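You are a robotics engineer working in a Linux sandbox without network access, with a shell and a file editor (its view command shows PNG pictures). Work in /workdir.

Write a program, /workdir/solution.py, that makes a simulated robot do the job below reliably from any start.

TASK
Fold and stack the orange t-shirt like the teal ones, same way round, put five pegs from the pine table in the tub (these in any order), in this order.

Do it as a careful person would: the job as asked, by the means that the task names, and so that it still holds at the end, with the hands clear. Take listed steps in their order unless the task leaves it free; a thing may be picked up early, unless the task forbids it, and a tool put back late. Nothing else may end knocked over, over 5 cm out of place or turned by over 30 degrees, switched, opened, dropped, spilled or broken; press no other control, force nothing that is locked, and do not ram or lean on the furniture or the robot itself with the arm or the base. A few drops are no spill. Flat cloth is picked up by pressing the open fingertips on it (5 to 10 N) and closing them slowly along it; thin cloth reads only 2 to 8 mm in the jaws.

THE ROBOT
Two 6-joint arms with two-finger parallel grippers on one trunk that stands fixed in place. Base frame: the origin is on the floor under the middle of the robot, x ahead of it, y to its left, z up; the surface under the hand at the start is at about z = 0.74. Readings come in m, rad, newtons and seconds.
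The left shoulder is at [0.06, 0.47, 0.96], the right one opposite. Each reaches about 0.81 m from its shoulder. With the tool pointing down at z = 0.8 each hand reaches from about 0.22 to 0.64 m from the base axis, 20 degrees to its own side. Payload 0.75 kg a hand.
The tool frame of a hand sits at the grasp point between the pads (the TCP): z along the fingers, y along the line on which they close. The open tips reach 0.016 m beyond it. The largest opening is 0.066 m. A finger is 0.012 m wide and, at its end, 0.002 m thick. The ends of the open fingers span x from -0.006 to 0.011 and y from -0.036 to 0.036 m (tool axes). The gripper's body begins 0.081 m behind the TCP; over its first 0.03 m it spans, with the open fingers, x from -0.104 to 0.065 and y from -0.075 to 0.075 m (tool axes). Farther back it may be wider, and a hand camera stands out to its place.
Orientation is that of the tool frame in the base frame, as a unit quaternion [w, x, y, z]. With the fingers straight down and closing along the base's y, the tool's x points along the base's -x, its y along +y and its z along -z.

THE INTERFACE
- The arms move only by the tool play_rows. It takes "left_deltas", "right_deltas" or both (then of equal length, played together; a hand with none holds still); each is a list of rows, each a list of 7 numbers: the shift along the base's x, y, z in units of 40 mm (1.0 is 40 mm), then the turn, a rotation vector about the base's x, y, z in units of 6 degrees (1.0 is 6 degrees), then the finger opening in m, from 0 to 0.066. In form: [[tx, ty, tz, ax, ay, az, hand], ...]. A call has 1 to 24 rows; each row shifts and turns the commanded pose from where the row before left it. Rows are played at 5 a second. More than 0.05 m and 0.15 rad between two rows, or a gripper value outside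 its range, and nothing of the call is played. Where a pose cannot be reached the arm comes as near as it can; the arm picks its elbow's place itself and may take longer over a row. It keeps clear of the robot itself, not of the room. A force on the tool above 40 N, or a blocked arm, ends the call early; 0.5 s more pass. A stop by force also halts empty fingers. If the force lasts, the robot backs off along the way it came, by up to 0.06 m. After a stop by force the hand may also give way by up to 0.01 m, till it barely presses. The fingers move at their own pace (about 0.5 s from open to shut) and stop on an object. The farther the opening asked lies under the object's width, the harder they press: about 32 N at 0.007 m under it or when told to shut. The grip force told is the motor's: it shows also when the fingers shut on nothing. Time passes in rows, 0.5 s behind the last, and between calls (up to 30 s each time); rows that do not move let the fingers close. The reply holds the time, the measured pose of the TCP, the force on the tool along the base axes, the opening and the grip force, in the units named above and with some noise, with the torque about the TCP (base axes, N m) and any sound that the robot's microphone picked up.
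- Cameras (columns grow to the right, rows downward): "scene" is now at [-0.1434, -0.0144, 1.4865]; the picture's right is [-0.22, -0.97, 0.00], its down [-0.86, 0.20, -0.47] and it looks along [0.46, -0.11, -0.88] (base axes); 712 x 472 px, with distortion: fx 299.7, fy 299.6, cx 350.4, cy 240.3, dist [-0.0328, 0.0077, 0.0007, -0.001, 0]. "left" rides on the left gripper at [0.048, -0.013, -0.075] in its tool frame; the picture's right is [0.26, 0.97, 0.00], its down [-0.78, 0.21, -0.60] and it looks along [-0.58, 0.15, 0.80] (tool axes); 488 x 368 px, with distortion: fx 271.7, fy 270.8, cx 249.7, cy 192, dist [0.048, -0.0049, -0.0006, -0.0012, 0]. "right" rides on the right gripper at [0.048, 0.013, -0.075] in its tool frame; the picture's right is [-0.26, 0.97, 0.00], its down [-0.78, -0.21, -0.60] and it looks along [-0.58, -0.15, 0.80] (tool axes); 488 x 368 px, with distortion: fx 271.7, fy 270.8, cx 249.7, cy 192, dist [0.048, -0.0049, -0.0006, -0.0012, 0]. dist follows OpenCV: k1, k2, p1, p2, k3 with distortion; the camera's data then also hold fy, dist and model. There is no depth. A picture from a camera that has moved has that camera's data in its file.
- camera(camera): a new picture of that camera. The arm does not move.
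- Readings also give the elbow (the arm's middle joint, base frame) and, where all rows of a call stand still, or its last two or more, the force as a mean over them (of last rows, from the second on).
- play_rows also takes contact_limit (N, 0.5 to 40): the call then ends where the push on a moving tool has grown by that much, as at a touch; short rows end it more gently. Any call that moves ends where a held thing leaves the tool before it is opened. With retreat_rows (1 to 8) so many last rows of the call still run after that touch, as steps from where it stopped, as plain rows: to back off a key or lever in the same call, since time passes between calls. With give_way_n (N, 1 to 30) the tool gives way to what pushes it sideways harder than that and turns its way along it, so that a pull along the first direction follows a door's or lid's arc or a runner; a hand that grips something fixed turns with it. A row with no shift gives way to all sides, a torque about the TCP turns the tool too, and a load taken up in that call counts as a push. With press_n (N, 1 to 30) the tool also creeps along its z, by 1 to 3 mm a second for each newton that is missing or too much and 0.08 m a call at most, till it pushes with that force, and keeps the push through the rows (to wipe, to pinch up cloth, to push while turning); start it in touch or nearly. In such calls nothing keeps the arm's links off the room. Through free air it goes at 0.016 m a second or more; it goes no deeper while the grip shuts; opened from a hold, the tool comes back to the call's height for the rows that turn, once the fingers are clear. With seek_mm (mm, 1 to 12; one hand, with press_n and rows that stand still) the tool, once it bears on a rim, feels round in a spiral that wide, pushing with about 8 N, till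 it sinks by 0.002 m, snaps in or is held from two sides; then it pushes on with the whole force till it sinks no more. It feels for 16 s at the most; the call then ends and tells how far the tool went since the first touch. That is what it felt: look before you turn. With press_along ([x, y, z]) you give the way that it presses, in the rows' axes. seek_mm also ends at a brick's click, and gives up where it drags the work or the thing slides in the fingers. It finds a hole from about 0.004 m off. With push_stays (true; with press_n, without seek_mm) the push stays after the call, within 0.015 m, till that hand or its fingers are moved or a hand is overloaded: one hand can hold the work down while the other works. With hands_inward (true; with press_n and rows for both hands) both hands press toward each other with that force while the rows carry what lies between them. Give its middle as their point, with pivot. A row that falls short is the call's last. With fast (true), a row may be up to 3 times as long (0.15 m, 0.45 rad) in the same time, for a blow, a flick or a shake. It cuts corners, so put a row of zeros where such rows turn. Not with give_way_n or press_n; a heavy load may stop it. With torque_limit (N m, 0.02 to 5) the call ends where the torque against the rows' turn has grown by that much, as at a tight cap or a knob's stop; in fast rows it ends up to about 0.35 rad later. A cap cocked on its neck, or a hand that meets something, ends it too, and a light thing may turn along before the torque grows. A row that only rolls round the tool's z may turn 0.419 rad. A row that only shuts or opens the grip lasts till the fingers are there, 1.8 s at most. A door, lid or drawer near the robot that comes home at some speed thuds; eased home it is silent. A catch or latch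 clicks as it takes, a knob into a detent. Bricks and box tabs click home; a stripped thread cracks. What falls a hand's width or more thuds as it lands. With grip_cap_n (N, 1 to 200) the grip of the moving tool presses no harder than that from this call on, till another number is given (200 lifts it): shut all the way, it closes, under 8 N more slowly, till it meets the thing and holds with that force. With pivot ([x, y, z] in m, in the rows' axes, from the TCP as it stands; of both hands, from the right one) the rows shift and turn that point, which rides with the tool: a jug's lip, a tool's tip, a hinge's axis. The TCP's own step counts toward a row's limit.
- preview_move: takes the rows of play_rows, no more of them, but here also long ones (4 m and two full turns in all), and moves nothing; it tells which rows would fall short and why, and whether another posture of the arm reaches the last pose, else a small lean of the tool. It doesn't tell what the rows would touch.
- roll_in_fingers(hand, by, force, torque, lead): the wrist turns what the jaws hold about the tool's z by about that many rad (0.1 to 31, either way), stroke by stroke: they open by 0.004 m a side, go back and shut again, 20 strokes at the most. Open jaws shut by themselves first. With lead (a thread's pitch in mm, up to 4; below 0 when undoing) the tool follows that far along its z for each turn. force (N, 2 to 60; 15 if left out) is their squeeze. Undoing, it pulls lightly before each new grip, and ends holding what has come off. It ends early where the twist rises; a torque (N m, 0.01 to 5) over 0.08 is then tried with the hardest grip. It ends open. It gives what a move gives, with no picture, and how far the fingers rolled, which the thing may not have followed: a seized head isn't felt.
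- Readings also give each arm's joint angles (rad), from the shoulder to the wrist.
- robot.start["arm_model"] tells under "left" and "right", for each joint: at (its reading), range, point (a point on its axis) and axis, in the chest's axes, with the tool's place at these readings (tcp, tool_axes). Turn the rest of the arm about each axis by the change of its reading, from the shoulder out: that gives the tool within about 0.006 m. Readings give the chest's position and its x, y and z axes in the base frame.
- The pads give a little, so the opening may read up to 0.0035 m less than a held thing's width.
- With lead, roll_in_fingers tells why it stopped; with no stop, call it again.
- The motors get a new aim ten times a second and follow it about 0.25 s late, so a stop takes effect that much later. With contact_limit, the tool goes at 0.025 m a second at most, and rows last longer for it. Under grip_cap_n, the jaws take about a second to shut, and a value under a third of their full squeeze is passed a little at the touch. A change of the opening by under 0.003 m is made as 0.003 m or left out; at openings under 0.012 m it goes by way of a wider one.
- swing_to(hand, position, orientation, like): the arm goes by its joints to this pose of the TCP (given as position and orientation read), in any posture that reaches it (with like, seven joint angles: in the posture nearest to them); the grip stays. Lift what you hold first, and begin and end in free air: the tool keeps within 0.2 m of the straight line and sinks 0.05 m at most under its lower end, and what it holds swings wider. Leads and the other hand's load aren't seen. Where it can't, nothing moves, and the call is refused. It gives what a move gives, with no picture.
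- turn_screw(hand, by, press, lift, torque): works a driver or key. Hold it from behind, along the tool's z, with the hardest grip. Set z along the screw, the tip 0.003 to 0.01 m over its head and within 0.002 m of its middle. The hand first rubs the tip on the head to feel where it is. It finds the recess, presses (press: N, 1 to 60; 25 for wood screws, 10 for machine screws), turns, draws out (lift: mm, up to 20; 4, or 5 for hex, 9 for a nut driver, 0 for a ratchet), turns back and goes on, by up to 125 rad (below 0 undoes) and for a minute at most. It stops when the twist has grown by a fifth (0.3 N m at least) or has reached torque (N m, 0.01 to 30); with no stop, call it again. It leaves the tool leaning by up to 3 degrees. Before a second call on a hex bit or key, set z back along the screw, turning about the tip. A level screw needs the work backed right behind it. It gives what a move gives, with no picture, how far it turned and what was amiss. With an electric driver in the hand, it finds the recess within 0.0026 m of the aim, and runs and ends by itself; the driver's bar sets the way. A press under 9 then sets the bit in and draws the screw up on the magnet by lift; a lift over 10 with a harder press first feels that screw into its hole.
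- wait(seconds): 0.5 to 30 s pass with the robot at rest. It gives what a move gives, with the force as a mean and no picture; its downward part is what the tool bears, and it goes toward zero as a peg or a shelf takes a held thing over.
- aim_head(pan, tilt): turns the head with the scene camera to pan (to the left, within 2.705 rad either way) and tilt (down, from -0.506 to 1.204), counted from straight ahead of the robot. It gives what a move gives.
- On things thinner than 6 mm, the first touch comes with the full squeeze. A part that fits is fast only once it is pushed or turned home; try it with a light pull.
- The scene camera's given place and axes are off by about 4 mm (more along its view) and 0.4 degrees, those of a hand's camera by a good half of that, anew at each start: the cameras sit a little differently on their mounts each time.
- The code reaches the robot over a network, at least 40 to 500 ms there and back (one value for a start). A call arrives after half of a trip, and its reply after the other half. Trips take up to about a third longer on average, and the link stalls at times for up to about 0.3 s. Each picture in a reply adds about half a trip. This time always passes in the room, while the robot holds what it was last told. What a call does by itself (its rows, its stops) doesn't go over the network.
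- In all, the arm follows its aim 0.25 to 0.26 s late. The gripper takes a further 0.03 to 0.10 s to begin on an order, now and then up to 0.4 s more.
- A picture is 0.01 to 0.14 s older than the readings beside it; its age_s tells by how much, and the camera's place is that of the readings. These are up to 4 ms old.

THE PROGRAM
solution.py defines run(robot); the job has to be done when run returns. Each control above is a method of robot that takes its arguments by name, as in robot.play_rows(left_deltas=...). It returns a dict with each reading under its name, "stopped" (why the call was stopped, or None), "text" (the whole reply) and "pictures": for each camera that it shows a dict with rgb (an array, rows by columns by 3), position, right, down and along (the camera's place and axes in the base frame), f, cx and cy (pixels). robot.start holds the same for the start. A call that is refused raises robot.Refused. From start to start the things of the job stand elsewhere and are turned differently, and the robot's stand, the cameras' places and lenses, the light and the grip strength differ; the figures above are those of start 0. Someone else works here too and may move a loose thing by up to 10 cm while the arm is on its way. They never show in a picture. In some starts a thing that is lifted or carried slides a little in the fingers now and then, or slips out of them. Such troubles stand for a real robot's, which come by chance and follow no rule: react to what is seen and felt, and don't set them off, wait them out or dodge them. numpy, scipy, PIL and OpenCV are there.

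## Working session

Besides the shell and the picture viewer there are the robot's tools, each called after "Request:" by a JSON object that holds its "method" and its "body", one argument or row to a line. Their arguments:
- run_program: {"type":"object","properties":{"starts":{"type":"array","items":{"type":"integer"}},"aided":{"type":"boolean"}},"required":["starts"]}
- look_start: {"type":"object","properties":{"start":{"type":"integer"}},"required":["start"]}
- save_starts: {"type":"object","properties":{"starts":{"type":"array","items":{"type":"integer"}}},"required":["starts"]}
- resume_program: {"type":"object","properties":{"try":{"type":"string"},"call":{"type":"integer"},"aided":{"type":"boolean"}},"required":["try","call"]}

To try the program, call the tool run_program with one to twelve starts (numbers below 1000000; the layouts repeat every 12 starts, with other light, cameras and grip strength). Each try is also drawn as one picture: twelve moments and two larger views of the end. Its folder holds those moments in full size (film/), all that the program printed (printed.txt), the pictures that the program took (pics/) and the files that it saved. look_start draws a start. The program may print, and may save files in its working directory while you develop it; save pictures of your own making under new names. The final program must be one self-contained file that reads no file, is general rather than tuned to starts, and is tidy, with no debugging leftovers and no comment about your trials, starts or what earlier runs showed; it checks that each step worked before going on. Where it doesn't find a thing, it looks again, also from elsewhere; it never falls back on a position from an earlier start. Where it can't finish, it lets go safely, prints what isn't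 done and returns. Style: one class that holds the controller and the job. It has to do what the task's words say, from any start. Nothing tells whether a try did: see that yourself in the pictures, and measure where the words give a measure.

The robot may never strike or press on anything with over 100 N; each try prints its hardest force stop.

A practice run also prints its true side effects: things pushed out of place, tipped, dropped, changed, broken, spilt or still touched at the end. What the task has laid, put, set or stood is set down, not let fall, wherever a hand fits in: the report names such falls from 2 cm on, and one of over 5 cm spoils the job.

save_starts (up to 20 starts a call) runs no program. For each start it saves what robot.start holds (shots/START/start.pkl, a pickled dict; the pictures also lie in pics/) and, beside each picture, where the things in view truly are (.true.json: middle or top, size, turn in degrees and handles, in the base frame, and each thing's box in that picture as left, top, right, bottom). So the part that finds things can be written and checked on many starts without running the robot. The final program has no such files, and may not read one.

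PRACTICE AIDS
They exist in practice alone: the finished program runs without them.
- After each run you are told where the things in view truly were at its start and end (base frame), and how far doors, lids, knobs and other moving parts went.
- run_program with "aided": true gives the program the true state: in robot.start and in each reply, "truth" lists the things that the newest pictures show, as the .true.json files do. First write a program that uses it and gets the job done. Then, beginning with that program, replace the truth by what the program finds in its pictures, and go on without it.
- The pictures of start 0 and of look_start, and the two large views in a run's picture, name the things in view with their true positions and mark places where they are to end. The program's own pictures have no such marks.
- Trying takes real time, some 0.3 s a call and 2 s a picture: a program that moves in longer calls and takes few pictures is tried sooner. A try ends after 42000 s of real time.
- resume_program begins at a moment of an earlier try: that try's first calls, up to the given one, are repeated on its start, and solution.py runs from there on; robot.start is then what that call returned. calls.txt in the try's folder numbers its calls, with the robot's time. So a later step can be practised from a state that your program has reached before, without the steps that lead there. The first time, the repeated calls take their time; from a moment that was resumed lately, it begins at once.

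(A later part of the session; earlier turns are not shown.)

View /tmp/a.png

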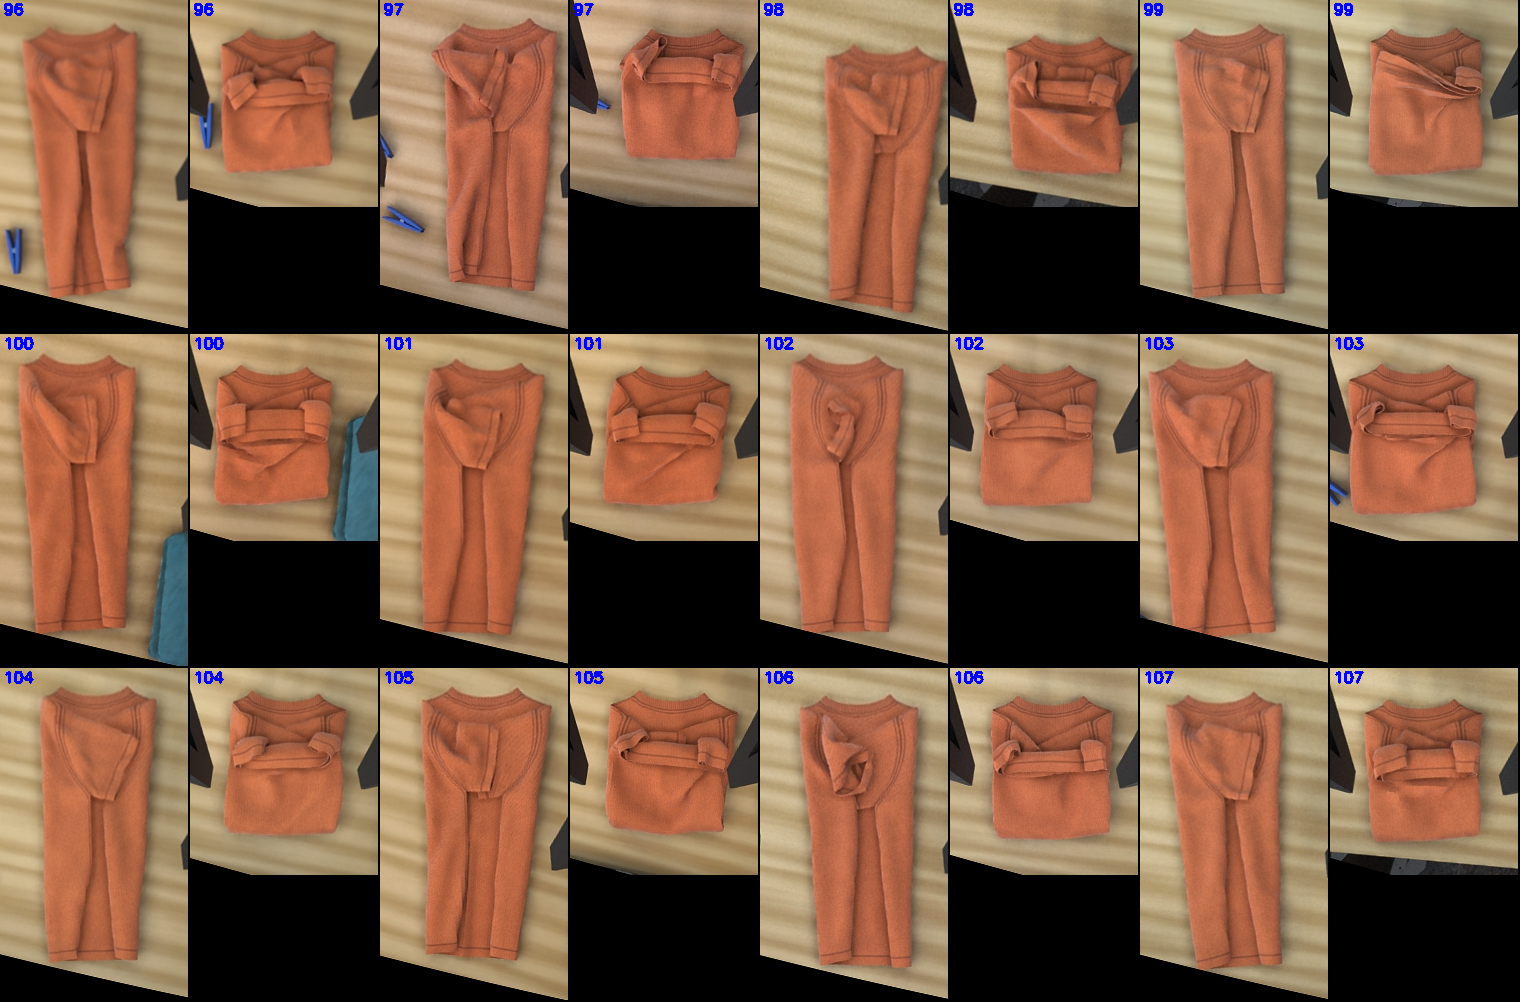

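```bash
cd /workdir && ls && ls src && wc -l src/*.py && cat mk.py && cat src/a_base.py
```

```text
carry.py
colstat.py
dev
dry.py
ed.py
ends.py
ev.py
flip.py
grips.py
hem.py
laid.py
land.py
lay.py
lg.py
lib.py
mk.py
mont.py
neck.py
pats.py
pics
post.sh
pv.py
q.py
rep.py
rs.sh
runs
shots
side.py
sn.py
snaps.py
solution.py
src
st.py
start0
t1.py
t10.py
t2.py
t3.py
t4.py
t5.py
t6.py
t7.py
t8.py
t9.py
tub.py
a_base.py
b_shirt.py
c_pegs.py
v12.py
v13.py
v14.py
v15.py
v16.py
v17.py
v18.py
v19.py
v20.py
v21.py
v22.py
v23.py
v24.py
vr.py
z_dev.py
  468 src/a_base.py
  511 src/b_shirt.py
  142 src/c_pegs.py
   13 src/v12.py
   11 src/v13.py
   14 src/v14.py
    8 src/v15.py
   10 src/v16.py
    8 src/v17.py
    7 src/v18.py
    9 src/v19.py
    7 src/v20.py
    7 src/v21.py
    7 src/v22.py
    5 src/v23.py
    3 src/v24.py
    4 src/vr.py
   78 src/z_dev.py
 1312 total
import sys,glob,pickle,os
c='dev/starts.pkl'
S=pickle.load(open(c,'rb')) if os.path.exists(c) else {}
for f in glob.glob('shots/*/start.pkl'):
    n=int(f.split('/')[1])
    if n not in S.values(): S[tuple(pickle.load(open(f,'rb'))['right_position'])]=n
pickle.dump(S,open(c,'wb'))
parts=sorted(glob.glob('src/[a-d]_*.py'))+['src/z_dev.py','src/'+sys.argv[1]]
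open('solution.py','w').write(''.join(open(a).read() for a in parts)+f'\nSTART={S!r}\n')
compile(open('solution.py').read(),'s','exec')
"""Fold the orange t-shirt, stack it on the teal pile, then put five pegs in the tub.

Points and directions on the table are complex numbers (x + iy in the base frame) and heights
count from the table top. A frame is (origin, direction); on the shirt the real axis runs from the
hem to the collar. A hand's pose is (fingertip position, rotation, opening).
"""
import re

import cv2
import numpy as np
from scipy.spatial.transform import Rotation

TABLE = 0.74
HANDS = ('left', 'right')
SIDE = {'left': 1, 'right': -1}
SHOULDER = {'left': 0.06 + 0.47j, 'right': 0.06 - 0.47j}
SHOULDER_Z, UPPER_ARM, FOREARM, WRIST_TO_TIP, TCP_TO_TIP = 0.96, 0.3059, 0.2999, 0.2157, 0.016
OPEN, FINGER_WEDGE = 0.066, 0.37
# How far friction keeps the wrist, the elbow, the shoulder and the waist behind their commands (rad).
PLAY = np.array([0.01, 0.017, 0.017, 0.007])
# Where to look from: the head's pan and tilt, and places for the hands' cameras.
GAZES = ((-0.2, 0.92), (-0.55, 1.0), (0.25, 0.9))
LOOKOUTS = {'left': (0.3 + 0.15j, 0.3 + 0.4j, 0.6 + 0.3j), 'right': (0.42 - 0.2j, 0.42 - 0.55j)}
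DOWN = Rotation.from_matrix(np.diag([-1.0, 1.0, -1.0]))

# The left half of the flat shirt's outline, from the middle of the hem to the middle of the neck.
HEM, ARMPIT, CUFF_LOW, CUFF_HIGH = 0.1665j, 0.268 + 0.1665j, 0.253 + 0.203j, 0.347 + 0.257j
SEAM, NECK_SIDE, NECK = 0.41 + 0.142j, 0.452 + 0.055j, 0.435 + 0j
FLAT = np.array([0, HEM, ARMPIT, CUFF_LOW, CUFF_HIGH, SEAM, NECK_SIDE, NECK])
# The folded shirt: half its width, its length, its far corner, and the height of the pile.
HALF_WIDTH, LENGTH, CORNER, PILE_TOP = 0.0945, 0.229, 0.433, 0.042
CREASE, MIDDLE = NECK_SIDE.real - LENGTH, NECK_SIDE.real - LENGTH / 2
# The left half of the outline with that side folded in, and with the hem folded up too.
STRIP = np.array([0, 1j * HALF_WIDTH, CORNER + 1j * HALF_WIDTH, NECK_SIDE, NECK])
PACKET = STRIP + [CREASE, CREASE, 0, 0, 0]
# How far ahead of the robot the lifted hem is held, and the collar then lies.
HEM_X, COLLAR_X = 0.2, 0.49
# The towed shirt has turned over after so many centimetres, and it pivots so far (m) behind the hand.
FLIPPED, TRAIL = 35, 0.124
PEG_LENGTH, PEG_WIDTH, PEG_HEIGHT = 0.072, 0.022, 0.016
TUB_SIDE, TUB_HEIGHT = 0.11, 0.045
TUB = TUB_SIDE / 2 * np.array([-1 + 1j, 1 + 1j, 1 - 1j, -1 - 1j, -1 + 1j])


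def unit(z):
    return z / np.abs(z)


def dot(a, b):
    return (a * np.conj(b)).real


def mirror(z, side):
    return np.real(z) + 1j * side * np.imag(z)


def place(frame, z):
    return frame[0] + frame[1] * z


def local(frame, z):
    return (z - frame[0]) / frame[1]


def xyz(z, height):
    return np.stack(np.broadcast_arrays(np.real(z), np.imag(z), TABLE + np.asarray(height)), -1)


def flat(point):
    return point[..., 0] + 1j * point[..., 1]


def tool(facing, lean=0j):
    """Fingers down and closing across `facing`, then tilted by |lean| rad to point along `lean`."""
    return (Rotation.from_rotvec([np.imag(lean), -np.real(lean), 0])
            * Rotation.from_euler('z', np.angle(facing)) * DOWN)


def posture(rotation):
    """The facing and the lean from which `tool` makes this rotation."""
    fingers = rotation.apply([0, 0, 1])
    lean = flat(fingers) / np.sinc(np.arccos(min(1, -fingers[2])) / np.pi)
    return -flat((DOWN * tool(1, lean).inv() * rotation).apply([1, 0, 0])), lean


def joints(hand, tip, rotation):
    """Angles, places and axes of the wrist, the elbow, the shoulder and the waist for a pose."""
    shoulder, fingers = xyz(SHOULDER[hand], SHOULDER_Z - TABLE), rotation.apply([0, 0, 1])
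    wrist = tip - WRIST_TO_TIP * fingers
    span, out = np.linalg.norm(wrist - shoulder), unit(flat(wrist - shoulder))
    bend = np.arccos(min(1, (UPPER_ARM ** 2 + span ** 2 - FOREARM ** 2) / (2 * UPPER_ARM * span)))
    pitch = np.arccos((wrist - shoulder)[2] / span) - bend
    elbow = shoulder + UPPER_ARM * np.array([out.real * np.sin(pitch), out.imag * np.sin(pitch), np.cos(pitch)])
    hinge, level = np.cross(wrist - elbow, fingers), [-out.imag, out.real, 0]
    angles = [np.arctan2(np.linalg.norm(hinge), (wrist - elbow) @ fingers), 2 * bend, pitch, np.angle(out)]
    axes = [hinge / (np.linalg.norm(hinge) + 1e-3), level, level, [0, 0, 1]]
    return np.array(angles), [wrist, elbow, shoulder, shoulder], np.array(axes)


def between(hand, a, b, f):
    """The pose at a share of the way between two others; the wrist never turns through its stop."""
    yaws, leans = [], []
    for tip, rotation, _ in (a, b):
        (facing, lean), outward = posture(rotation), flat(tip) - SHOULDER[hand]
        yaws.append(np.angle(outward) + np.angle(facing / outward))
        leans.append(lean)
    return a[0] + f * (b[0] - a[0]), tool(np.exp(1j * np.dot(yaws, [1 - f, f])), np.dot(leans, [1 - f, f])), b[2]


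def withdrawn(pose, rise):
    """The pose drawn back along the fingers till it is so much higher."""
    fingers = pose[1].apply([0, 0, 1])
    return pose[0] + rise * fingers / fingers[2], pose[1], pose[2]


def border(corners, step=0.012):
    """Points along a line of corners, with the normals to its left."""
    points, normals = [], []
    for a, b in zip(corners[:-1], corners[1:]):
        n = max(1, int(abs(b - a) / step))
        points += [a + (b - a) * (k + 0.5) / n for k in range(n)]
        normals += [1j * unit(b - a)] * n
    return np.array(points), np.array(normals)


def both_sides(left, right=None):
    """The whole outline from its left half and its right half (given as on the left)."""
    return np.r_[left, np.conj(left if right is None else right)[-2::-1]]


def half(corners, side):
    """A piece of the left outline, or the same piece of the right one."""
    return mirror(np.array(corners), side)[::side]


def packet_slack(points, normals):
    """A folded shirt may be wider and longer than it should."""
    return [np.abs(normals.imag) > 0.99, np.abs(normals.imag) < 0.99]


class Job:
    def __init__(self, robot):
        self.robot = robot
        self.state = robot.start
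        self.command = {hand: (*self.measured(hand), OPEN) for hand in HANDS}
        self.sent = dict(self.command)
        self.lead = {hand: np.zeros(4) for hand in HANDS}
        self.wood, self.gaze, self.adrift = {}, None, set()
        for camera, picture in robot.start['pictures'].items():
            self.develop(camera, picture)

    # ------------------------------------------------------------------ arms

    def measured(self, hand):
        w, x, y, z = self.state[hand + '_orientation']
        rotation = Rotation.from_quat([x, y, z, w])
        return self.state[hand + '_position'] + rotation.apply([0, 0, TCP_TO_TIP]), rotation

    def lag(self, hand):
        """How far the soft arm has stayed behind its command."""
        return self.command[hand][0] - self.measured(hand)[0]

    def opening(self, hand):
        return self.state[hand + '_opening']

    def shifted(self, hand, by=0j, up=0.0, opening=None):
        tip, rotation, now = self.command[hand]
        return tip + [np.real(by), np.imag(by), up], rotation, now if opening is None else opening

    @staticmethod
    def reaches(hand, tip, rotation):
        wrist, elbow, shoulder, _ = joints(hand, tip, rotation)[0]
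        return wrist < 2.12 and elbow > 0.62 and shoulder < 1.38

    def lean_for(self, hand, point, heights, lean=0j, along=None):
        """`lean`, with as much added outward (or along a given line) as the arm needs to get there."""
        outward = unit(point - SHOULDER[hand])
        way = outward if along is None else along * np.sign(dot(along, outward))
        for _ in range(90):
            rotation = tool(1, lean)
            if all(self.reaches(hand, xyz(point, h), rotation) for h in heights):
                break
            lean = lean + 0.02 * way
            lean *= min(1, 0.85 / max(abs(lean), 1e-6))
        return lean

    def aim(self, hand, point, height, facing, opening, lean=0j):
        lean = self.lean_for(hand, point, (height, height - 0.012), lean)
        return xyz(point, height), tool(facing, lean), opening

    def steps(self, paths, step):
        """Cuts the hands' ways through their poses into rows that they take together.

        A row holds for each hand the pose wanted, the pose to send and the joints' lead: each joint
        is sent ahead, the way it moves, by as much as its friction will hold it back.
        """
        def advance(hand, state, pose):
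            angles, pivots, axes = joints(hand, *pose[:2])
            lead = np.clip(state[2] + 3 * (angles - joints(hand, *state[0][:2])[0]), -PLAY, PLAY)
            tip, rotation, opening = pose
            for pivot, turn in zip(pivots, Rotation.from_rotvec(axes * lead[:, None])):
                tip, rotation = pivot + turn.apply(tip - pivot), turn * rotation
            return pose, (tip, rotation, opening), lead

        def short_enough(a, b):
            return (np.linalg.norm(b[0][0] - a[0][0]) <= step + 1e-6 and np.linalg.norm(b[1][0] - a[1][0]) < 0.047
                    and (b[1][1] * a[1][1].inv()).magnitude() < 0.148)

        rows = [{hand: (self.command[hand], self.sent[hand], self.lead[hand]) for hand in paths}]
        for poses in zip(*paths.values()):
            first, done, stride = rows[-1], 0.0, 1.0
            while done < 1:
                f = min(1.0, done + stride)
                row = {hand: advance(hand, rows[-1][hand], between(hand, first[hand][0], pose, f))
                       for hand, pose in zip(paths, poses)}
                if stride < 1e-3 or all(short_enough(rows[-1][hand], row[hand]) for hand in paths):
                    rows.append(row)
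                    done, stride = f, stride * 1.4
                else:
                    stride *= 0.8
        return rows[1:]

    def deltas(self, paths):
        arguments = {}
        for hand, path in paths.items():
            poses = [self.sent[hand], *path]
            tcp = [tip - rotation.apply([0, 0, TCP_TO_TIP]) for tip, rotation, _ in poses]
            arguments[hand + '_deltas'] = [
                np.r_[(tcp[k + 1] - tcp[k]) / 0.04, (pose[1] * poses[k][1].inv()).as_rotvec() / np.radians(6),
                      pose[2]].tolist() for k, pose in enumerate(path)]
        return arguments

    def move(self, paths, step=0.04, **options):
        """Takes the hands through their poses together. False if they didn't get to the end."""
        rows, misses = self.steps(paths, step), 0
        while rows and misses < 4:
            self.state = self.robot.play_rows(**self.deltas({h: [row[h][1] for row in rows[:24]] for h in paths}), **options)
            short = re.findall(r'(left|right) hand out of reach\D*(\d+)(?:.*?short by ([\d.]+) m)?', self.state['text'])
            played = min(24, len(rows), *(int(row) for _, row, _ in short))
            for hand in paths:
                self.command[hand], self.sent[hand], self.lead[hand] = rows[played - 1][hand]
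                if self.state['stopped']:
                    tip, rotation = self.measured(hand)
                    self.start_anew(hand, tip + [0, 0, 0.008], rotation)
            if self.state['stopped']:
                return False
            for hand, _, gap in short:
                tip, rotation, _ = self.sent[hand]
                back = self.measured(hand)[0] - tip
                self.start_anew(hand, tip + back * min(1, float(gap or 1) / np.linalg.norm(back)), rotation)
            rows, misses = rows[played:], misses + bool(short)
            if short:
                rows = self.steps({hand: [row[hand][0] for row in rows] for hand in paths}, step)
        return not rows

    def start_anew(self, hand, tip, rotation):
        """Takes this for the arm's command after a move that was cut short; `park` makes it exact again."""
        self.command[hand] = self.sent[hand] = (tip, rotation, self.command[hand][2])
        self.lead[hand] = np.zeros(4)
        self.adrift.add(hand)

    def go(self, hand, *poses, step=0.04, **options):
        return self.move({hand: poses}, step, **options)

    def lifted(self, hand, height):
        """The hand's pose raised to this height, drawn in a little if the arm is stretched."""
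        tip, rotation, opening = self.command[hand]
        point = flat(tip)
        while not self.reaches(hand, xyz(point, height), rotation) and abs(point - SHOULDER[hand]) > 0.3:
            point -= 0.005 * unit(point - SHOULDER[hand])
        return xyz(point, max(height, tip[2] - TABLE)), rotation, opening

    def park(self, *hands):
        """Takes the hands out of the scene camera's way."""
        rests = {hand: self.aim(hand, 0.26 + 0.48j * SIDE[hand], 0.28, 1, OPEN) for hand in hands}
        if not any(self.move({hand: [self.lifted(hand, 0.14), rest] for hand, rest in rests.items()
                              if not np.allclose(rest[0], self.command[hand][0])}, step) for step in (0.045, 0.02, 0.01, 0.01)):
            raise RuntimeError('an arm is blocked')
        for hand in self.adrift & set(hands):
            tip, rotation, _ = rests[hand]
            self.state = self.robot.swing_to(hand=hand, position=(tip - rotation.apply([0, 0, TCP_TO_TIP])).tolist(),
                                             orientation=np.roll(rotation.as_quat(), 1).tolist(),
                                             like=list(self.state[hand + '_joint angles']))
            self.start_anew(hand, *(self.measured(hand) if self.state['stopped'] else (tip, rotation)))
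            self.adrift.remove(hand)

    def watch(self, hand, point, height, distance, facing=1):
        """A hand camera's picture of a place, from as nearly above as the arm can get."""
        side = SIDE[hand]
        for tilt in np.arange(0, 1.2, 0.04):
            rotation = tool(facing, facing * (-0.47 - 0.11j * side) + tilt * unit(point - SHOULDER[hand]))
            camera = xyz(point, height) - distance * rotation.apply([-0.45, 0.11 * side, 0.886])
            tip = camera - rotation.apply([0.048, -0.013 * side, -0.091])
            if self.reaches(hand, tip, rotation):
                break
        self.go(hand, self.lifted(hand, 0.14), (tip, rotation, OPEN), step=0.045)
        return self.photo(hand)

    @staticmethod
    def stiffness(hand, point):
        return 1400 * (0.47 / np.clip(abs(point - SHOULDER[hand]), 0.24, 0.6)) ** 1.5

    def press(self, targets, force):
        """Sets the fingertips down from just above: targets gives each hand's point and height."""
        self.move({hand: [(xyz(point, height + 0.002 - force / self.stiffness(hand, point)) + self.lag(hand) * [0.35, 0.35, 1],
                           *self.command[hand][1:])] for hand, (point, height) in targets.items()}, 0.012)
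        for _ in range(4):
            missing = {hand: force + 5 - self.state[hand + '_contact_force'][2] for hand in targets}
            deeper = {hand: min(need / self.stiffness(hand, targets[hand][0]), 0.006)
                      for hand, need in missing.items() if need > 3}
            if not deeper:
                break
            self.move({hand: [self.shifted(hand, up=-depth)] for hand, depth in deeper.items()})

    # ------------------------------------------------------------------ cameras

    def develop(self, camera, picture):
        """Adds 'tone': redness, blueness and brightness of each pixel against the bare table."""
        rgb = cv2.GaussianBlur(picture['rgb'].astype(np.float32), (0, 0), 0.6 if camera == 'scene' else 1.0) + 4
        red, blue, light = np.log(rgb[..., 0] / rgb[..., 1]), np.log(rgb[..., 2] / rgb[..., 1]), rgb.mean(-1)
        wood = (blue < -0.14) & (red > -0.05) & (red < 0.32) & (light > 0.4 * np.percentile(light, 90))
        if wood.mean() > 0.05:
            self.wood[camera] = [np.median(channel[wood]) for channel in (red, blue, light)]
        red0, blue0, light0 = self.wood.get(camera, (0.14, -0.29, np.percentile(light, 80)))
        return dict(picture, camera=camera, tone=np.dstack([red - red0, blue - blue0, light / light0]).astype(np.float32))

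    def photo(self, camera):
        return self.develop(camera, self.robot.camera(camera=camera)['pictures'][camera])

    @staticmethod
    def sample(view, points, height):
        """The tones that the picture shows at a 2-D array of table points; black where it has none."""
        ray = xyz(points, height) - view['position']
        depth = np.maximum(ray @ view['along'], 1e-3)
        x, y = ray @ view['right'] / depth, ray @ view['down'] / depth
        k1, k2, p1, p2, k3 = view['dist']
        r = np.minimum(x * x + y * y, 3)
        gain = 1 + r * (k1 + r * (k2 + r * k3))
        column = view['f'] * (x * gain + 2 * p1 * x * y + p2 * (r + 2 * x * x)) + view['cx']
        row = view['fy'] * (y * gain + p1 * (r + 2 * y * y) + 2 * p2 * x * y) + view['cy']
        tone = cv2.remap(view['tone'], column.astype(np.float32), row.astype(np.float32), cv2.INTER_LINEAR,
                         borderValue=(-0.15, 0.3, 0))
        return tone[..., 0], tone[..., 1], tone[..., 2]

    def colour(self, view, name, points, height):
        """How much each point has of that colour (1 is all of it), and whether anything hides it."""
        red, blue, light = self.sample(view, points, height)
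        amount = {'orange': red / 0.4,
                  'teal': np.minimum(-red / 0.66, (0.95 - blue) / 0.4),
                  'blue': np.minimum(blue - 0.25, -2.5 * red) / 0.6,
                  'white': np.minimum(np.minimum(blue / 0.27, (0.6 - blue) / 0.27), light / 1.1)}[name]
        hidden = (light < 0.12) | (light < 0.6) & (blue > 0.16) & (red > -0.35)
        return amount, hidden | (name == 'white') & (blue > 0.6)

    def edges(self, view, name, points, normals, height, reach):
        """How far along each normal the colour ends; NaN where no clear edge is seen."""
        pitch, clear = (0.001, 7) if view['camera'] == 'scene' else (0.0005, 8)
        t = np.arange(-reach - clear * pitch, reach + clear * pitch, pitch)
        amount, hidden = self.colour(view, name, points[:, None] + t * normals[:, None], np.reshape(height, (-1, 1)))
        found = np.full(len(points), np.nan)
        for i, (a, unseen) in enumerate(zip(amount, hidden)):
            drops = np.nonzero((a[clear:-clear - 1] >= 0.5) & (a[clear + 1:-clear] < 0.5))[0] + clear
            for k in sorted(drops, key=lambda j: abs(t[j])):
                if (a[k - clear:k - 3] > 0.6).all() and (a[k + 4:k + clear + 1] < 0.45).all() and not unseen[k + clear]:
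                    found[i] = t[k] + pitch * (a[k] - 0.5) / (a[k] - a[k + 1])
                    break
        return found

    @staticmethod
    def skyline(view, points, normals, low, high):
        """The height at which the camera sees an edge: its foot if it faces the camera, else its top."""
        toward = dot(normals, flat(np.array(view['position'])) - points) / (view['position'][2] - TABLE)
        return np.interp(toward, [-0.15, 0.15], [high, low])

    @staticmethod
    def solve(design, gaps, damping):
        weights = np.ones(len(gaps))
        for _ in range(8):
            x = np.linalg.solve((design.T * weights) @ design + np.diag(damping), (design.T * weights) @ gaps)
            weights = 1 / (1 + ((design @ x - gaps) / 0.003) ** 2)
        return x

    def fit(self, view, name, frame, corners, heights, slack=lambda points, normals: []):
        """Fits an outline to the picture. `slack` gives ways in which it may swell along its normals.

        Returns the frame, how far it swelled in each way, and the share of the outline that matched.
        """
        points, normals = border(corners)
        swell = np.reshape(slack(points, normals), (-1, len(points))).T.astype(float)
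        sizes, match = np.zeros(swell.shape[1]), 0.0
        for reach in (0.045, 0.03, 0.02, 0.012, 0.012):
            p, n = place(frame, points + normals * (swell @ sizes)), frame[1] * normals
            gaps = self.edges(view, name, p, n, self.skyline(view, p, n, *heights), reach)
            seen, centre = ~np.isnan(gaps), p.mean()
            if seen.sum() < 8:
                return frame, sizes, 0.0
            design = np.c_[n.real, n.imag, dot(1j * (p - centre), n), swell][seen]
            x = self.solve(design, gaps[seen], [0.05, 0.05, 5e-4] + [0.05] * len(sizes))
            turn = np.exp(1j * x[2])
            frame = (centre + x[0] + 1j * x[1] + (frame[0] - centre) * turn, frame[1] * turn)
            sizes, match = sizes + x[3:], (np.abs(design @ x - gaps[seen]) < 0.007).sum() / len(points)
        return frame, sizes, match

    def offset(self, view, name, points, normals, heights, reach=0.03):
        """How far these points of an edge lie from where they are expected, and the normals of those seen."""
        offset = 0j
        if not len(points):
            return offset, normals
        for span in (reach, reach / 2, 0.01):
            gaps = self.edges(view, name, points + offset, normals, self.skyline(view, points, normals, *heights), span)
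            seen = ~np.isnan(gaps)
            offset += complex(*self.solve(np.c_[normals.real, normals.imag][seen], gaps[seen], [0.2, 0.2]))
        return offset, normals[seen]

    def peek(self, hand, name, corners, heights):
        """How far a piece of outline near the fingers lies from where it is expected, or None."""
        offset, seen = self.offset(self.photo(hand), name, *border(corners, 0.005), heights)
        return offset if len(seen) >= 5 else None

    @staticmethod
    def grid(centre, half_x, half_y, pitch):
        """Table points as an image: rows run along x, columns along y."""
        return centre + np.arange(-half_x, half_x, pitch)[:, None] + 1j * np.arange(-half_y, half_y, pitch)

    def mask(self, view, name, points, height):
        """1 where the points have that colour, -1 where they have another, 0 where they are hidden."""
        amount, hidden = self.colour(view, name, points, height)
        return np.where(hidden, 0, np.where(amount > 0.5, 1, -1)).astype(np.float32)

    @staticmethod
    def search(mask, points, corners, turns, rim=0):
        """The frame that lays an outline best on the mask, and how well (1 at best).

        Colour within `rim` pixels around the outline counts against it.
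        """
        pitch = (points[1, 0] - points[0, 0]).real
        centre = complex(corners.real.max() + corners.real.min(), 0) / 2
        size = int(np.abs(corners - centre).max() / pitch) + rim + 2
        inside, outside = np.pad(mask, size), np.pad(np.maximum(mask, 0), size)
        best = (-np.inf, None)
        for direction in np.exp(1j * np.asarray(turns)):
            shape = (corners - centre) * direction / pitch + size * (1 + 1j)
            template = np.zeros((2 * size + 1,) * 2, np.float32)
            cv2.fillPoly(template, [np.round(np.c_[shape.imag, shape.real] * 16).astype(np.int32)], 1, shift=4)
            scores = cv2.matchTemplate(inside, template, cv2.TM_CCORR)
            if rim:
                ring = cv2.dilate(template, np.ones((2 * rim + 1,) * 2)) - template
                scores -= cv2.matchTemplate(outside, ring, cv2.TM_CCORR)
            _, score, _, (column, row) = cv2.minMaxLoc(scores / template.sum())
            if score > best[0]:
                best = (score, (points[row, column] - centre * direction, direction))
        return best[1], best[0]

    def survey(self, gaze=GAZES[0]):
        """A picture of the table with both hands out of the way."""
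        self.park(*HANDS)
        if gaze != self.gaze:
            self.state, self.gaze = self.robot.aim_head(pan=gaze[0], tilt=gaze[1]), gaze
        return self.photo('scene')

    def locate(self, what, hand, finder, *details):
        """Looks from one place after another till the finder sees its thing. Gives the picture too."""
        for place_to_look in GAZES + LOOKOUTS[hand]:
            view = self.survey(place_to_look) if place_to_look in GAZES else self.watch(hand, place_to_look, 0, 0.45)
            found = finder(view, *details)
            if found:
                return view, found
        raise RuntimeError(f'{what} could not be found')
```

```bash
cd /workdir && sed -n 1,330p src/b_shirt.py
```

```text
    # ------------------------------------------------------------------ cloth handling

    def pinch(self, grips, force):
        """Presses open fingers on the cloth and shuts them. Returns where each hand found its place.

        A grip holds: point, height, facing, lean, width, anchor (the way to the finger that stays put,
        or 0) and outline with its heights (a piece of the cloth's edge to aim by). Without that edge
        in view, or with no cloth in the jaws, the hands come away again and the result is None.
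        """
        def above(grip, rise, offset=0j):
            return xyz(grip['point'] + offset, grip['height'] + rise), tool(grip['facing'], grip['lean']), grip['width']

        low = {hand: grip['heights'][1] - grip['height'] + 0.024 for hand, grip in grips.items()}
        if not self.move({hand: [self.aim(hand, g['point'], 0.15, g['facing'], g['width'], g['lean']),
                                 above(g, low[hand] + 0.04), above(g, low[hand])] for hand, g in grips.items()}):
            return None
        offsets = {hand: self.peek(hand, 'orange', g['outline'], g['heights']) for hand, g in grips.items()}
        if None in offsets.values():
            return None
        if max(map(abs, offsets.values())) > 0.004:
            self.move({hand: [above(g, low[hand] + 0.012, offsets[hand]), above(g, low[hand] - 0.004, offsets[hand])]
                       for hand, g in grips.items()})
        self.press({hand: (g['point'] + offsets[hand], g['height']) for hand, g in grips.items()}, force)
        paths = {}
        for hand, grip in grips.items():
            tip, rotation, width = self.command[hand]
            across = rotation.apply([0, width / 2, 0])
            across = np.r_[across[:2] * np.sign(dot(flat(across), grip['anchor'])), -abs(across[2])]
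            paths[hand] = [(tip + f * across, rotation, width * (1 - f) * (width * (1 - f) > 0.0124))
                           for f in (0.16, 0.32, 0.48, 0.64, 0.8, 0.92, 1, 1)]
        self.move(paths)
        for _ in range(2):
            self.move({hand: [self.shifted(hand, opening=width) for width in (self.opening(hand) + 0.0032, 0, 0)]
                       for hand in grips if self.state[hand + '_gripper_force'] < 16})
        self.move({hand: [self.shifted(hand, up=0.004 - self.lag(hand)[2])] * 2 for hand in grips})
        if self.holds_cloth(*grips):
            return offsets
        self.let_go(*grips)
        return None

    def holds_cloth(self, *hands):
        return min(map(self.opening, hands)) > 0.0008

    def let_go(self, *hands, opening=0.03):
        """Opens the fingers and draws them back along their length."""
        self.move({hand: [self.shifted(hand, opening=opening)] for hand in hands})
        paths = {}
        for hand in hands:
            tip, rotation, _ = self.command[hand]
            paths[hand] = [(tip - rotation.apply([0, 0, 0.06]), rotation, opening)]
        self.move(paths, 0.025)

    def slide(self, hand, start, goal, facing, width, height, force):
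        """Drags something over the table with the fingertips."""
        lean = self.lean_for(hand, max(start, goal, key=lambda z: abs(z - SHOULDER[hand])), (height - 0.02, 0.06))
        self.go(hand, self.aim(hand, start, height + 0.115, facing, width, lean),
                *[(xyz(start, height + rise), tool(facing, lean), width) for rise in (0.07, 0.035)])
        self.press({hand: (start, height)}, force)
        self.go(hand, self.shifted(hand, goal - flat(self.command[hand][0])), step=0.015)
        self.go(hand, self.lifted(hand, height + 0.068))

    # ------------------------------------------------------------------ finding the shirts

    def find(self, view, name, corners, heights, slack, near=None):
        """The frame and the swelling of an outline, sought on the whole table or near a frame; or None."""
        if near is None:
            turns, points = np.arange(-48, 49, 6), self.grid(0.52 - 0.15j, 0.36, 0.7, 0.006)
        else:
            middle = place(near, (corners.real.min() + corners.real.max()) / 2)
            turns, points = np.degrees(np.angle(near[1])) + np.arange(-28, 29, 4), self.grid(middle, 0.3, 0.3, 0.006)
        frame, cover = self.search(self.mask(view, name, points, np.mean(heights)), points, corners, np.radians(turns))
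        frame, sizes, match = self.fit(view, name, frame, corners, heights, slack)
        self.note(f'find {cover:.2f} {match:.2f}')
        return (frame, sizes) if cover > 0.4 and match > 0.25 else None

    def find_shirt(self, view, folded):
        """The shirt, of which the sides in `folded` are folded in."""
        def slack(points, normals):
            fold = np.any([normals.imag * side > 0.99 for side in (0, *folded)], axis=0)
            return [fold, fold * (1 - points.real / CORNER), (normals.real < -0.99) & (len(folded) == 2)]

        halves = [STRIP if side in folded else FLAT for side in (1, -1)]
        return self.find(view, 'orange', both_sides(*halves), (0.003, 0.008 if folded else 0.004), slack)

    def find_packet(self, view, near, base=0.0):
        return self.find(view, 'orange', both_sides(PACKET), (base + 0.008, base + 0.02), packet_slack, near)

    def find_pile(self, view, near=None):
        return self.find(view, 'teal', both_sides(PACKET), (0.008, 0.034), packet_slack, near)

    def see_shirt(self, folded):
        view, (frame, sizes) = self.locate('the orange shirt', 'right', self.find_shirt, folded)
        return view, frame, sizes

    # ------------------------------------------------------------------ folding the sides

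    def bring_shirt(self, folded, best_place):
        """Slides the shirt by its two ends till it lies where `best_place` wants it, and tells how it lies."""
        for attempt in range(4):
            view, frame, sizes = self.see_shirt(folded)
            goal = best_place(frame)
            ends = ((0.1, 0.38, 0.002), (0.36, 0.08, 0.008))[::-1 if local(frame, goal[0]).real > 0.005 else 1]
            self.note('goal', frame, goal)
            if attempt == 3 or all(abs(place(goal, at) - place(frame, at)) < 0.016 for at, _, _ in ends):
                return view, frame, sizes
            for at, pivot, height in ends:
                start, target = place(frame, at), place(goal, at)
                if abs(target - start) > 0.01:
                    self.slide('right', start, target, frame[1] * 1j, 0.02, height, 7)
                    direction = unit((target - place(frame, pivot)) / (at - pivot))
                    frame = (target - direction * at, direction)

    def edge_grip(self, frame, side, edge, inward, outline):
        """A grip just inside an edge of one side; the edge is given as if on the left."""
        inward, width = frame[1] * mirror(inward, side), 0.036
        point, facing = place(frame, mirror(edge, side)) + inward * width / 2, inward * 1j * side
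        return dict(point=point, height=0.002, facing=facing, width=width, anchor=inward,
                    lean=self.lean_for('right', point, (-0.015, 0.06), along=facing),
                    outline=place(frame, half(outline, side)), heights=(0.003, 0.003))

    def cuff_grip(self, frame, side):
        return self.edge_grip(frame, side, (CUFF_LOW + CUFF_HIGH) / 2, 0.5 - 0.866j, [0.2 + HEM, ARMPIT, CUFF_LOW, CUFF_HIGH])

    def stray_grip(self, view, frame, side):
        """A grip on cloth that still lies well outside the fold of that side, or None."""
        points = self.grid(0.23 + 1j * (HALF_WIDTH + 0.1), 0.23, 0.1, 0.004)
        outside = 0.004 * (self.mask(view, 'orange', place(frame, mirror(points, side)), 0.01) > 0).sum(axis=1)
        k = 6 + np.argmax(np.convolve(outside, np.ones(13), 'valid'))
        edge = points[k - 6:k + 7:3, 0] + 1j * outside[k - 6:k + 7:3]
        self.note(f'stray {side} u={edge[2].real:.2f} {outside[k - 3:k + 4].mean():.3f}')
        return self.edge_grip(frame, side, edge[2], -1j, edge) if outside[k - 3:k + 4].mean() > 0.032 else None

    def lay_over(self, frame, side, grip, force):
        """Pinches an edge and lays it across that side's fold. False if it got no hold.

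        It is laid a little toward the collar: so the shirt tapers, and its hem will fit under its shoulders.
        """
        offsets = self.pinch({'right': grip}, force)
        if offsets is None:
            return False
        start, over = flat(self.command['right'][0]), -1j * side * frame[1]
        if not self.go('right', (xyz(start, 0.018), self.command['right'][1], 0)) or not self.holds_cloth('right'):
            self.let_go('right')
            return False
        fold, top, bow, end = (0.097, 0.06, 0.014, 0.028) if side > 0 else (0.092, 0.055, 0.011, 0.027)
        held = local(frame, grip['point'] + grip['anchor'] * grip['width'] / 2)
        goal = place(frame, np.conj(held) + 2j * side * fold + 0.025) + offsets['right']
        top *= min(1, 0.4 + abs(goal - start) / 0.3)
        turn, lean, path = frame[1] ** 2 / grip['facing'] ** 2, -0.61 * over, []
        for f in (0.05, 0.12, 0.2, 0.3, 0.42, 0.55, 0.7, 0.85, 1):
            point = start + (goal - start) * f - frame[1] * bow * np.sin(np.pi * f)
            height = np.interp(f, [0, 0.12, 0.3, 0.55, 1], [0.018, 0.8 * top, top, top, end])
            path.append(self.aim('right', point, height, grip['facing'] * turn ** f, 0,
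                                 grip['lean'] * (1 - f) + lean * f))
        if not self.go('right', *path, step=0.047):
            self.let_go('right')
            return True

        def leaving(on, rise, opening):
            return self.aim('right', goal + over * (0.04 * np.exp(0.3j * side) + on), height + rise,
                            grip['facing'] * turn, opening, lean)

        self.go('right', self.shifted('right', up=0.5 * np.clip(self.lag('right')[2], -0.012, 0.012), opening=0.012))
        height = self.command['right'][0][2] - TABLE
        self.go('right', leaving(0, 0.002, 0.012), step=0.02)
        self.go('right', leaving(0.008, 0.012, 0.03), leaving(0.016, 0.024, 0.05), leaving(0.02, 0.07, 0.05), step=0.025)
        return True

    def fold_side(self, side, folded):
        """Folds one more side in, and then whatever is left lying outside its fold."""
        def cuff_in_reach(frame):
            for _ in range(40):
                if abs(self.cuff_grip(frame, side)['point'] - SHOULDER['right']) > 0.685:
                    frame = (frame[0] - (0.005 if frame[0].real > 0.255 else 0.005j), frame[1])
            return frame

        _, frame, _ = self.bring_shirt(folded, cuff_in_reach)
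        grip = self.cuff_grip(frame, side)
        for attempt in range(4):
            if self.lay_over(frame, side, grip, 9 + attempt):
                folded = folded | {side}
            view, frame, _ = self.see_shirt(folded)
            self.note('side', frame)
            grip = self.stray_grip(view, frame, side) if side in folded else self.cuff_grip(frame, side)
            if grip is None:
                return
        raise RuntimeError('a side of the shirt would not stay folded in')

    # ------------------------------------------------------------------ folding the hem up

    @staticmethod
    def hem_place(frame):
        """The nearest frame at which the left hand reaches both the hem and the place where it is laid."""
        direction = np.exp(1j * np.clip(np.angle(frame[1]), 0, 0.16))
        origin = place(frame, 0.36) - 0.36 * direction
        origin += direction * max(0, 0.243 - place((origin, direction), 0.09j).real)
        for _ in range(60):
            taken = origin + direction * (0.03 + 0.07j)
            laid = origin + direction * ((COLLAR_X - origin.real) / direction.real - 0.045 + 0.07j)
            if abs(taken - SHOULDER['left']) < 0.645 and abs(laid - SHOULDER['left']) < 0.675:
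                break
            origin += 0.005j
        return origin, direction

    def hem_grip(self, frame, sizes, hand, inset):
        """A grip on that hand's corner of the hem, with the fingers pointing inward so that both hands have room."""
        side, (wide, taper, longer), width = SIDE[hand], sizes, 0.05
        inward, corner = -1j * side * frame[1], -np.clip(longer, -0.02, 0.01) + 1j * (HALF_WIDTH + wide + taper)
        point = place(frame, mirror(corner + inset, side))
        lean = self.lean_for(hand, point, (-0.01, 0.07), 0.44 * inward, along=inward)
        return dict(point=point, height=0.002 + width / 2 * np.sin(abs(lean)), facing=frame[1], width=width, anchor=0j,
                    lean=lean, outline=place(frame, half([corner.real + 0.02j, corner, corner + 0.07], side)),
                    heights=(0.005, 0.01))

    def take_hem(self, frame, sizes, attempt):
        """Lifts the hem by its corners. Gives where on the shirt each hand holds it, or None."""
        grips = {hand: self.hem_grip(frame, sizes, hand, 0.012 - 0.01j + 0.005 * attempt * (1 - 1j)) for hand in HANDS}
        offsets = self.pinch(grips, 9 + attempt)
        if offsets is None:
            return None
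        lifted = self.move({hand: [self.shifted(hand, 0.01 * frame[1], 0.03)] for hand in HANDS}, 0.02)
        if lifted and self.holds_cloth(*HANDS):
            return {hand: 1j * local(frame, grips[hand]['point']).imag + offsets[hand] / frame[1] for hand in HANDS}
        self.let_go(*HANDS)
        return None

    def lay_hem(self, view, frame, sizes, held, reach):
        """Draws the shirt nearer by the hem and lays that on its upper half.

        Gives the shirt's new frame and whether both hands kept hold.
        """
        def pose(hand, along, height, inward):
            tip, rotation, _ = self.aim(hand, place(frame, along + held[hand]), height, frame[1], 0,
                                        -1j * SIDE[hand] * frame[1] * inward)
            return tip + np.clip(self.lag(hand), -0.02, 0.02), rotation, 0

        def carry(*stops):
            for rest in (stops, stops[-1:]):
                if not any(map(self.holds_cloth, HANDS)):
                    break
                if self.move({hand: [pose(hand, *stop) for stop in rest] for hand in HANDS}, 0.03):
                    break

        shoulders, normals = border(place(frame, both_sides(STRIP[1:] + [0.33 + 1j * sizes[0], 1j * sizes[0], 0, 0])), 0.005)
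        shoulders += normals * self.edges(view, 'orange', shoulders, normals, 0.006, 0.025)
        known = ~np.isnan(shoulders)
        back = (HEM_X - frame[0].real) / frame[1].real
        drawn = frame[1] * min(0, back + COLLAR_X - HEM_X - NECK.real)
        carry((max(back, 0.01), 0.13, 0.55))
        carry((back, 0.228, 0.84))
        drift, seen = self.offset(self.photo('scene'), 'orange', shoulders[known] + drawn, normals[known],
                                  (0.006, 0.006), 0.04)
        self.note('top', (frame[0] + drawn, frame[1]), drift / frame[1], seen / frame[1])
        frame = (frame[0] + drawn + drift * (len(seen) >= 5), frame[1])
        carry((0.215, 0.175, 0.5), (0.295, 0.12, 0.42), (0.35, 0.065, 0.38))
        kept = self.holds_cloth(*HANDS)
        carry((reach, 0.03, 0.38))
        self.let_go(*HANDS, opening=0.025)
        return frame, kept

    def shows_crease(self, frame):
        """Whether the shirt near this frame ends about where a folded one does."""
        view = self.survey()
        found = self.find_packet(view, frame)
        crease = border(place(found[0] if found else frame, CREASE + np.array([-0.08j, 0.08j])))
        return np.mean(np.isfinite(self.edges(view, 'orange', *crease, 0.008, 0.035))) > 0.5

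    def fold_hem(self):
        """Folds the shirt in half with both hands and gives its frame."""
        for attempt in range(4):
            view, frame, sizes = self.bring_shirt({1, -1}, self.hem_place)
            self.note('strip', frame)
            held = self.take_hem(frame, sizes, attempt)
            if held:
                frame, kept = self.lay_hem(view, frame, sizes, held, 0.35 - 0.005 * attempt)
                if kept or self.shows_crease(frame):
                    return frame
        raise RuntimeError('the hem could not be folded up')

    # ------------------------------------------------------------------ stacking

    def route(self, start, heading, pile, end):
        """The crease's way, straight on and then round to the right onto the pile from behind.

        The shirt follows the hand like a trailer. Gives the hand's place and the shirt's heading
        for each centimetre.
        """
        radius = 0.08
        first = start + heading * (0.01 * FLIPPED - TRAIL - 1j * radius)
        for straight in np.arange(0.22, 0.055, -0.01):
            short = np.interp(straight, [0.08, 0.16], [0.095, TRAIL])
            second = end + pile[1] * (short + straight + 1j * radius)
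            if abs(second - SHOULDER['right']) + np.hypot(radius, short) < 0.68:
                break
        across = unit(second - first)
        away = heading * (across / heading) ** np.linspace(0, 1, 20)
        home = across * (-pile[1] / across) ** np.linspace(0, 1, 20)
        points = np.r_[start, first + away * (TRAIL + 1j * radius), second + home * (short + 1j * radius), end]
        gone = np.r_[0, np.cumsum(np.abs(np.diff(points)))]
        even = np.linspace(0, gone[-1], round(100 * gone[-1]) + 1)
        self.note(f'route straight {straight:.2f} across {gone[21]:.2f} total {gone[-1]:.2f}')
        return np.interp(even, gone, points), unit(np.interp(even, gone, np.r_[heading, away, home, -pile[1]]))

    def sight_crease(self, name, frame, sizes, facing, heights):
        """How far from where it is expected the right hand finds a crease, looking down on each end of it."""
        corner, offsets = CREASE - sizes[1] + 1j * (HALF_WIDTH + sizes[0]), []
        self.go('right', self.lifted('right', 0.12))
        for side in (-1, 1):
            point = place(frame, mirror(corner + 0.012, side))
            self.go('right', *[self.aim('right', point, heights[1] + rise, facing, OPEN) for rise in (0.08, 0.035)], step=0.045)
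            offsets.append(self.peek('right', name, place(frame, half([corner - 0.05j, corner, corner + 0.06], side)), heights))
        return np.mean([offset or 0j for offset in offsets])

    def grip_crease(self, frame, sizes, facing, base, attempt):
        """Pinches the middle of the crease and lifts it. Gives how far along `facing` from it the hand is, or None."""
        heights = (base + 0.008, base + 0.025)
        middle = CREASE - sizes[1] + 1j * (self.sight_crease('orange', frame, sizes, facing, heights) / frame[1]).imag
        point = place(frame, middle + 0.01 + 0.004 * attempt)
        grip = dict(point=point, height=base + 0.004, facing=facing, width=0.05, anchor=0j, heights=heights,
                    lean=self.lean_for('right', point, (-0.015, 0.08)), outline=place(frame, middle + np.array([-0.06j, 0.06j])))
        if not self.pinch({'right': grip}, 10 + attempt):
            return None
        aside = dot(flat(self.measured('right')[0]) - point, facing)
        if self.go('right', self.lifted('right', base + 0.025), step=0.02) and self.holds_cloth('right'):
            return aside
        self.let_go('right')
        return None

    def tow(self, points, headings, start, end):
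```

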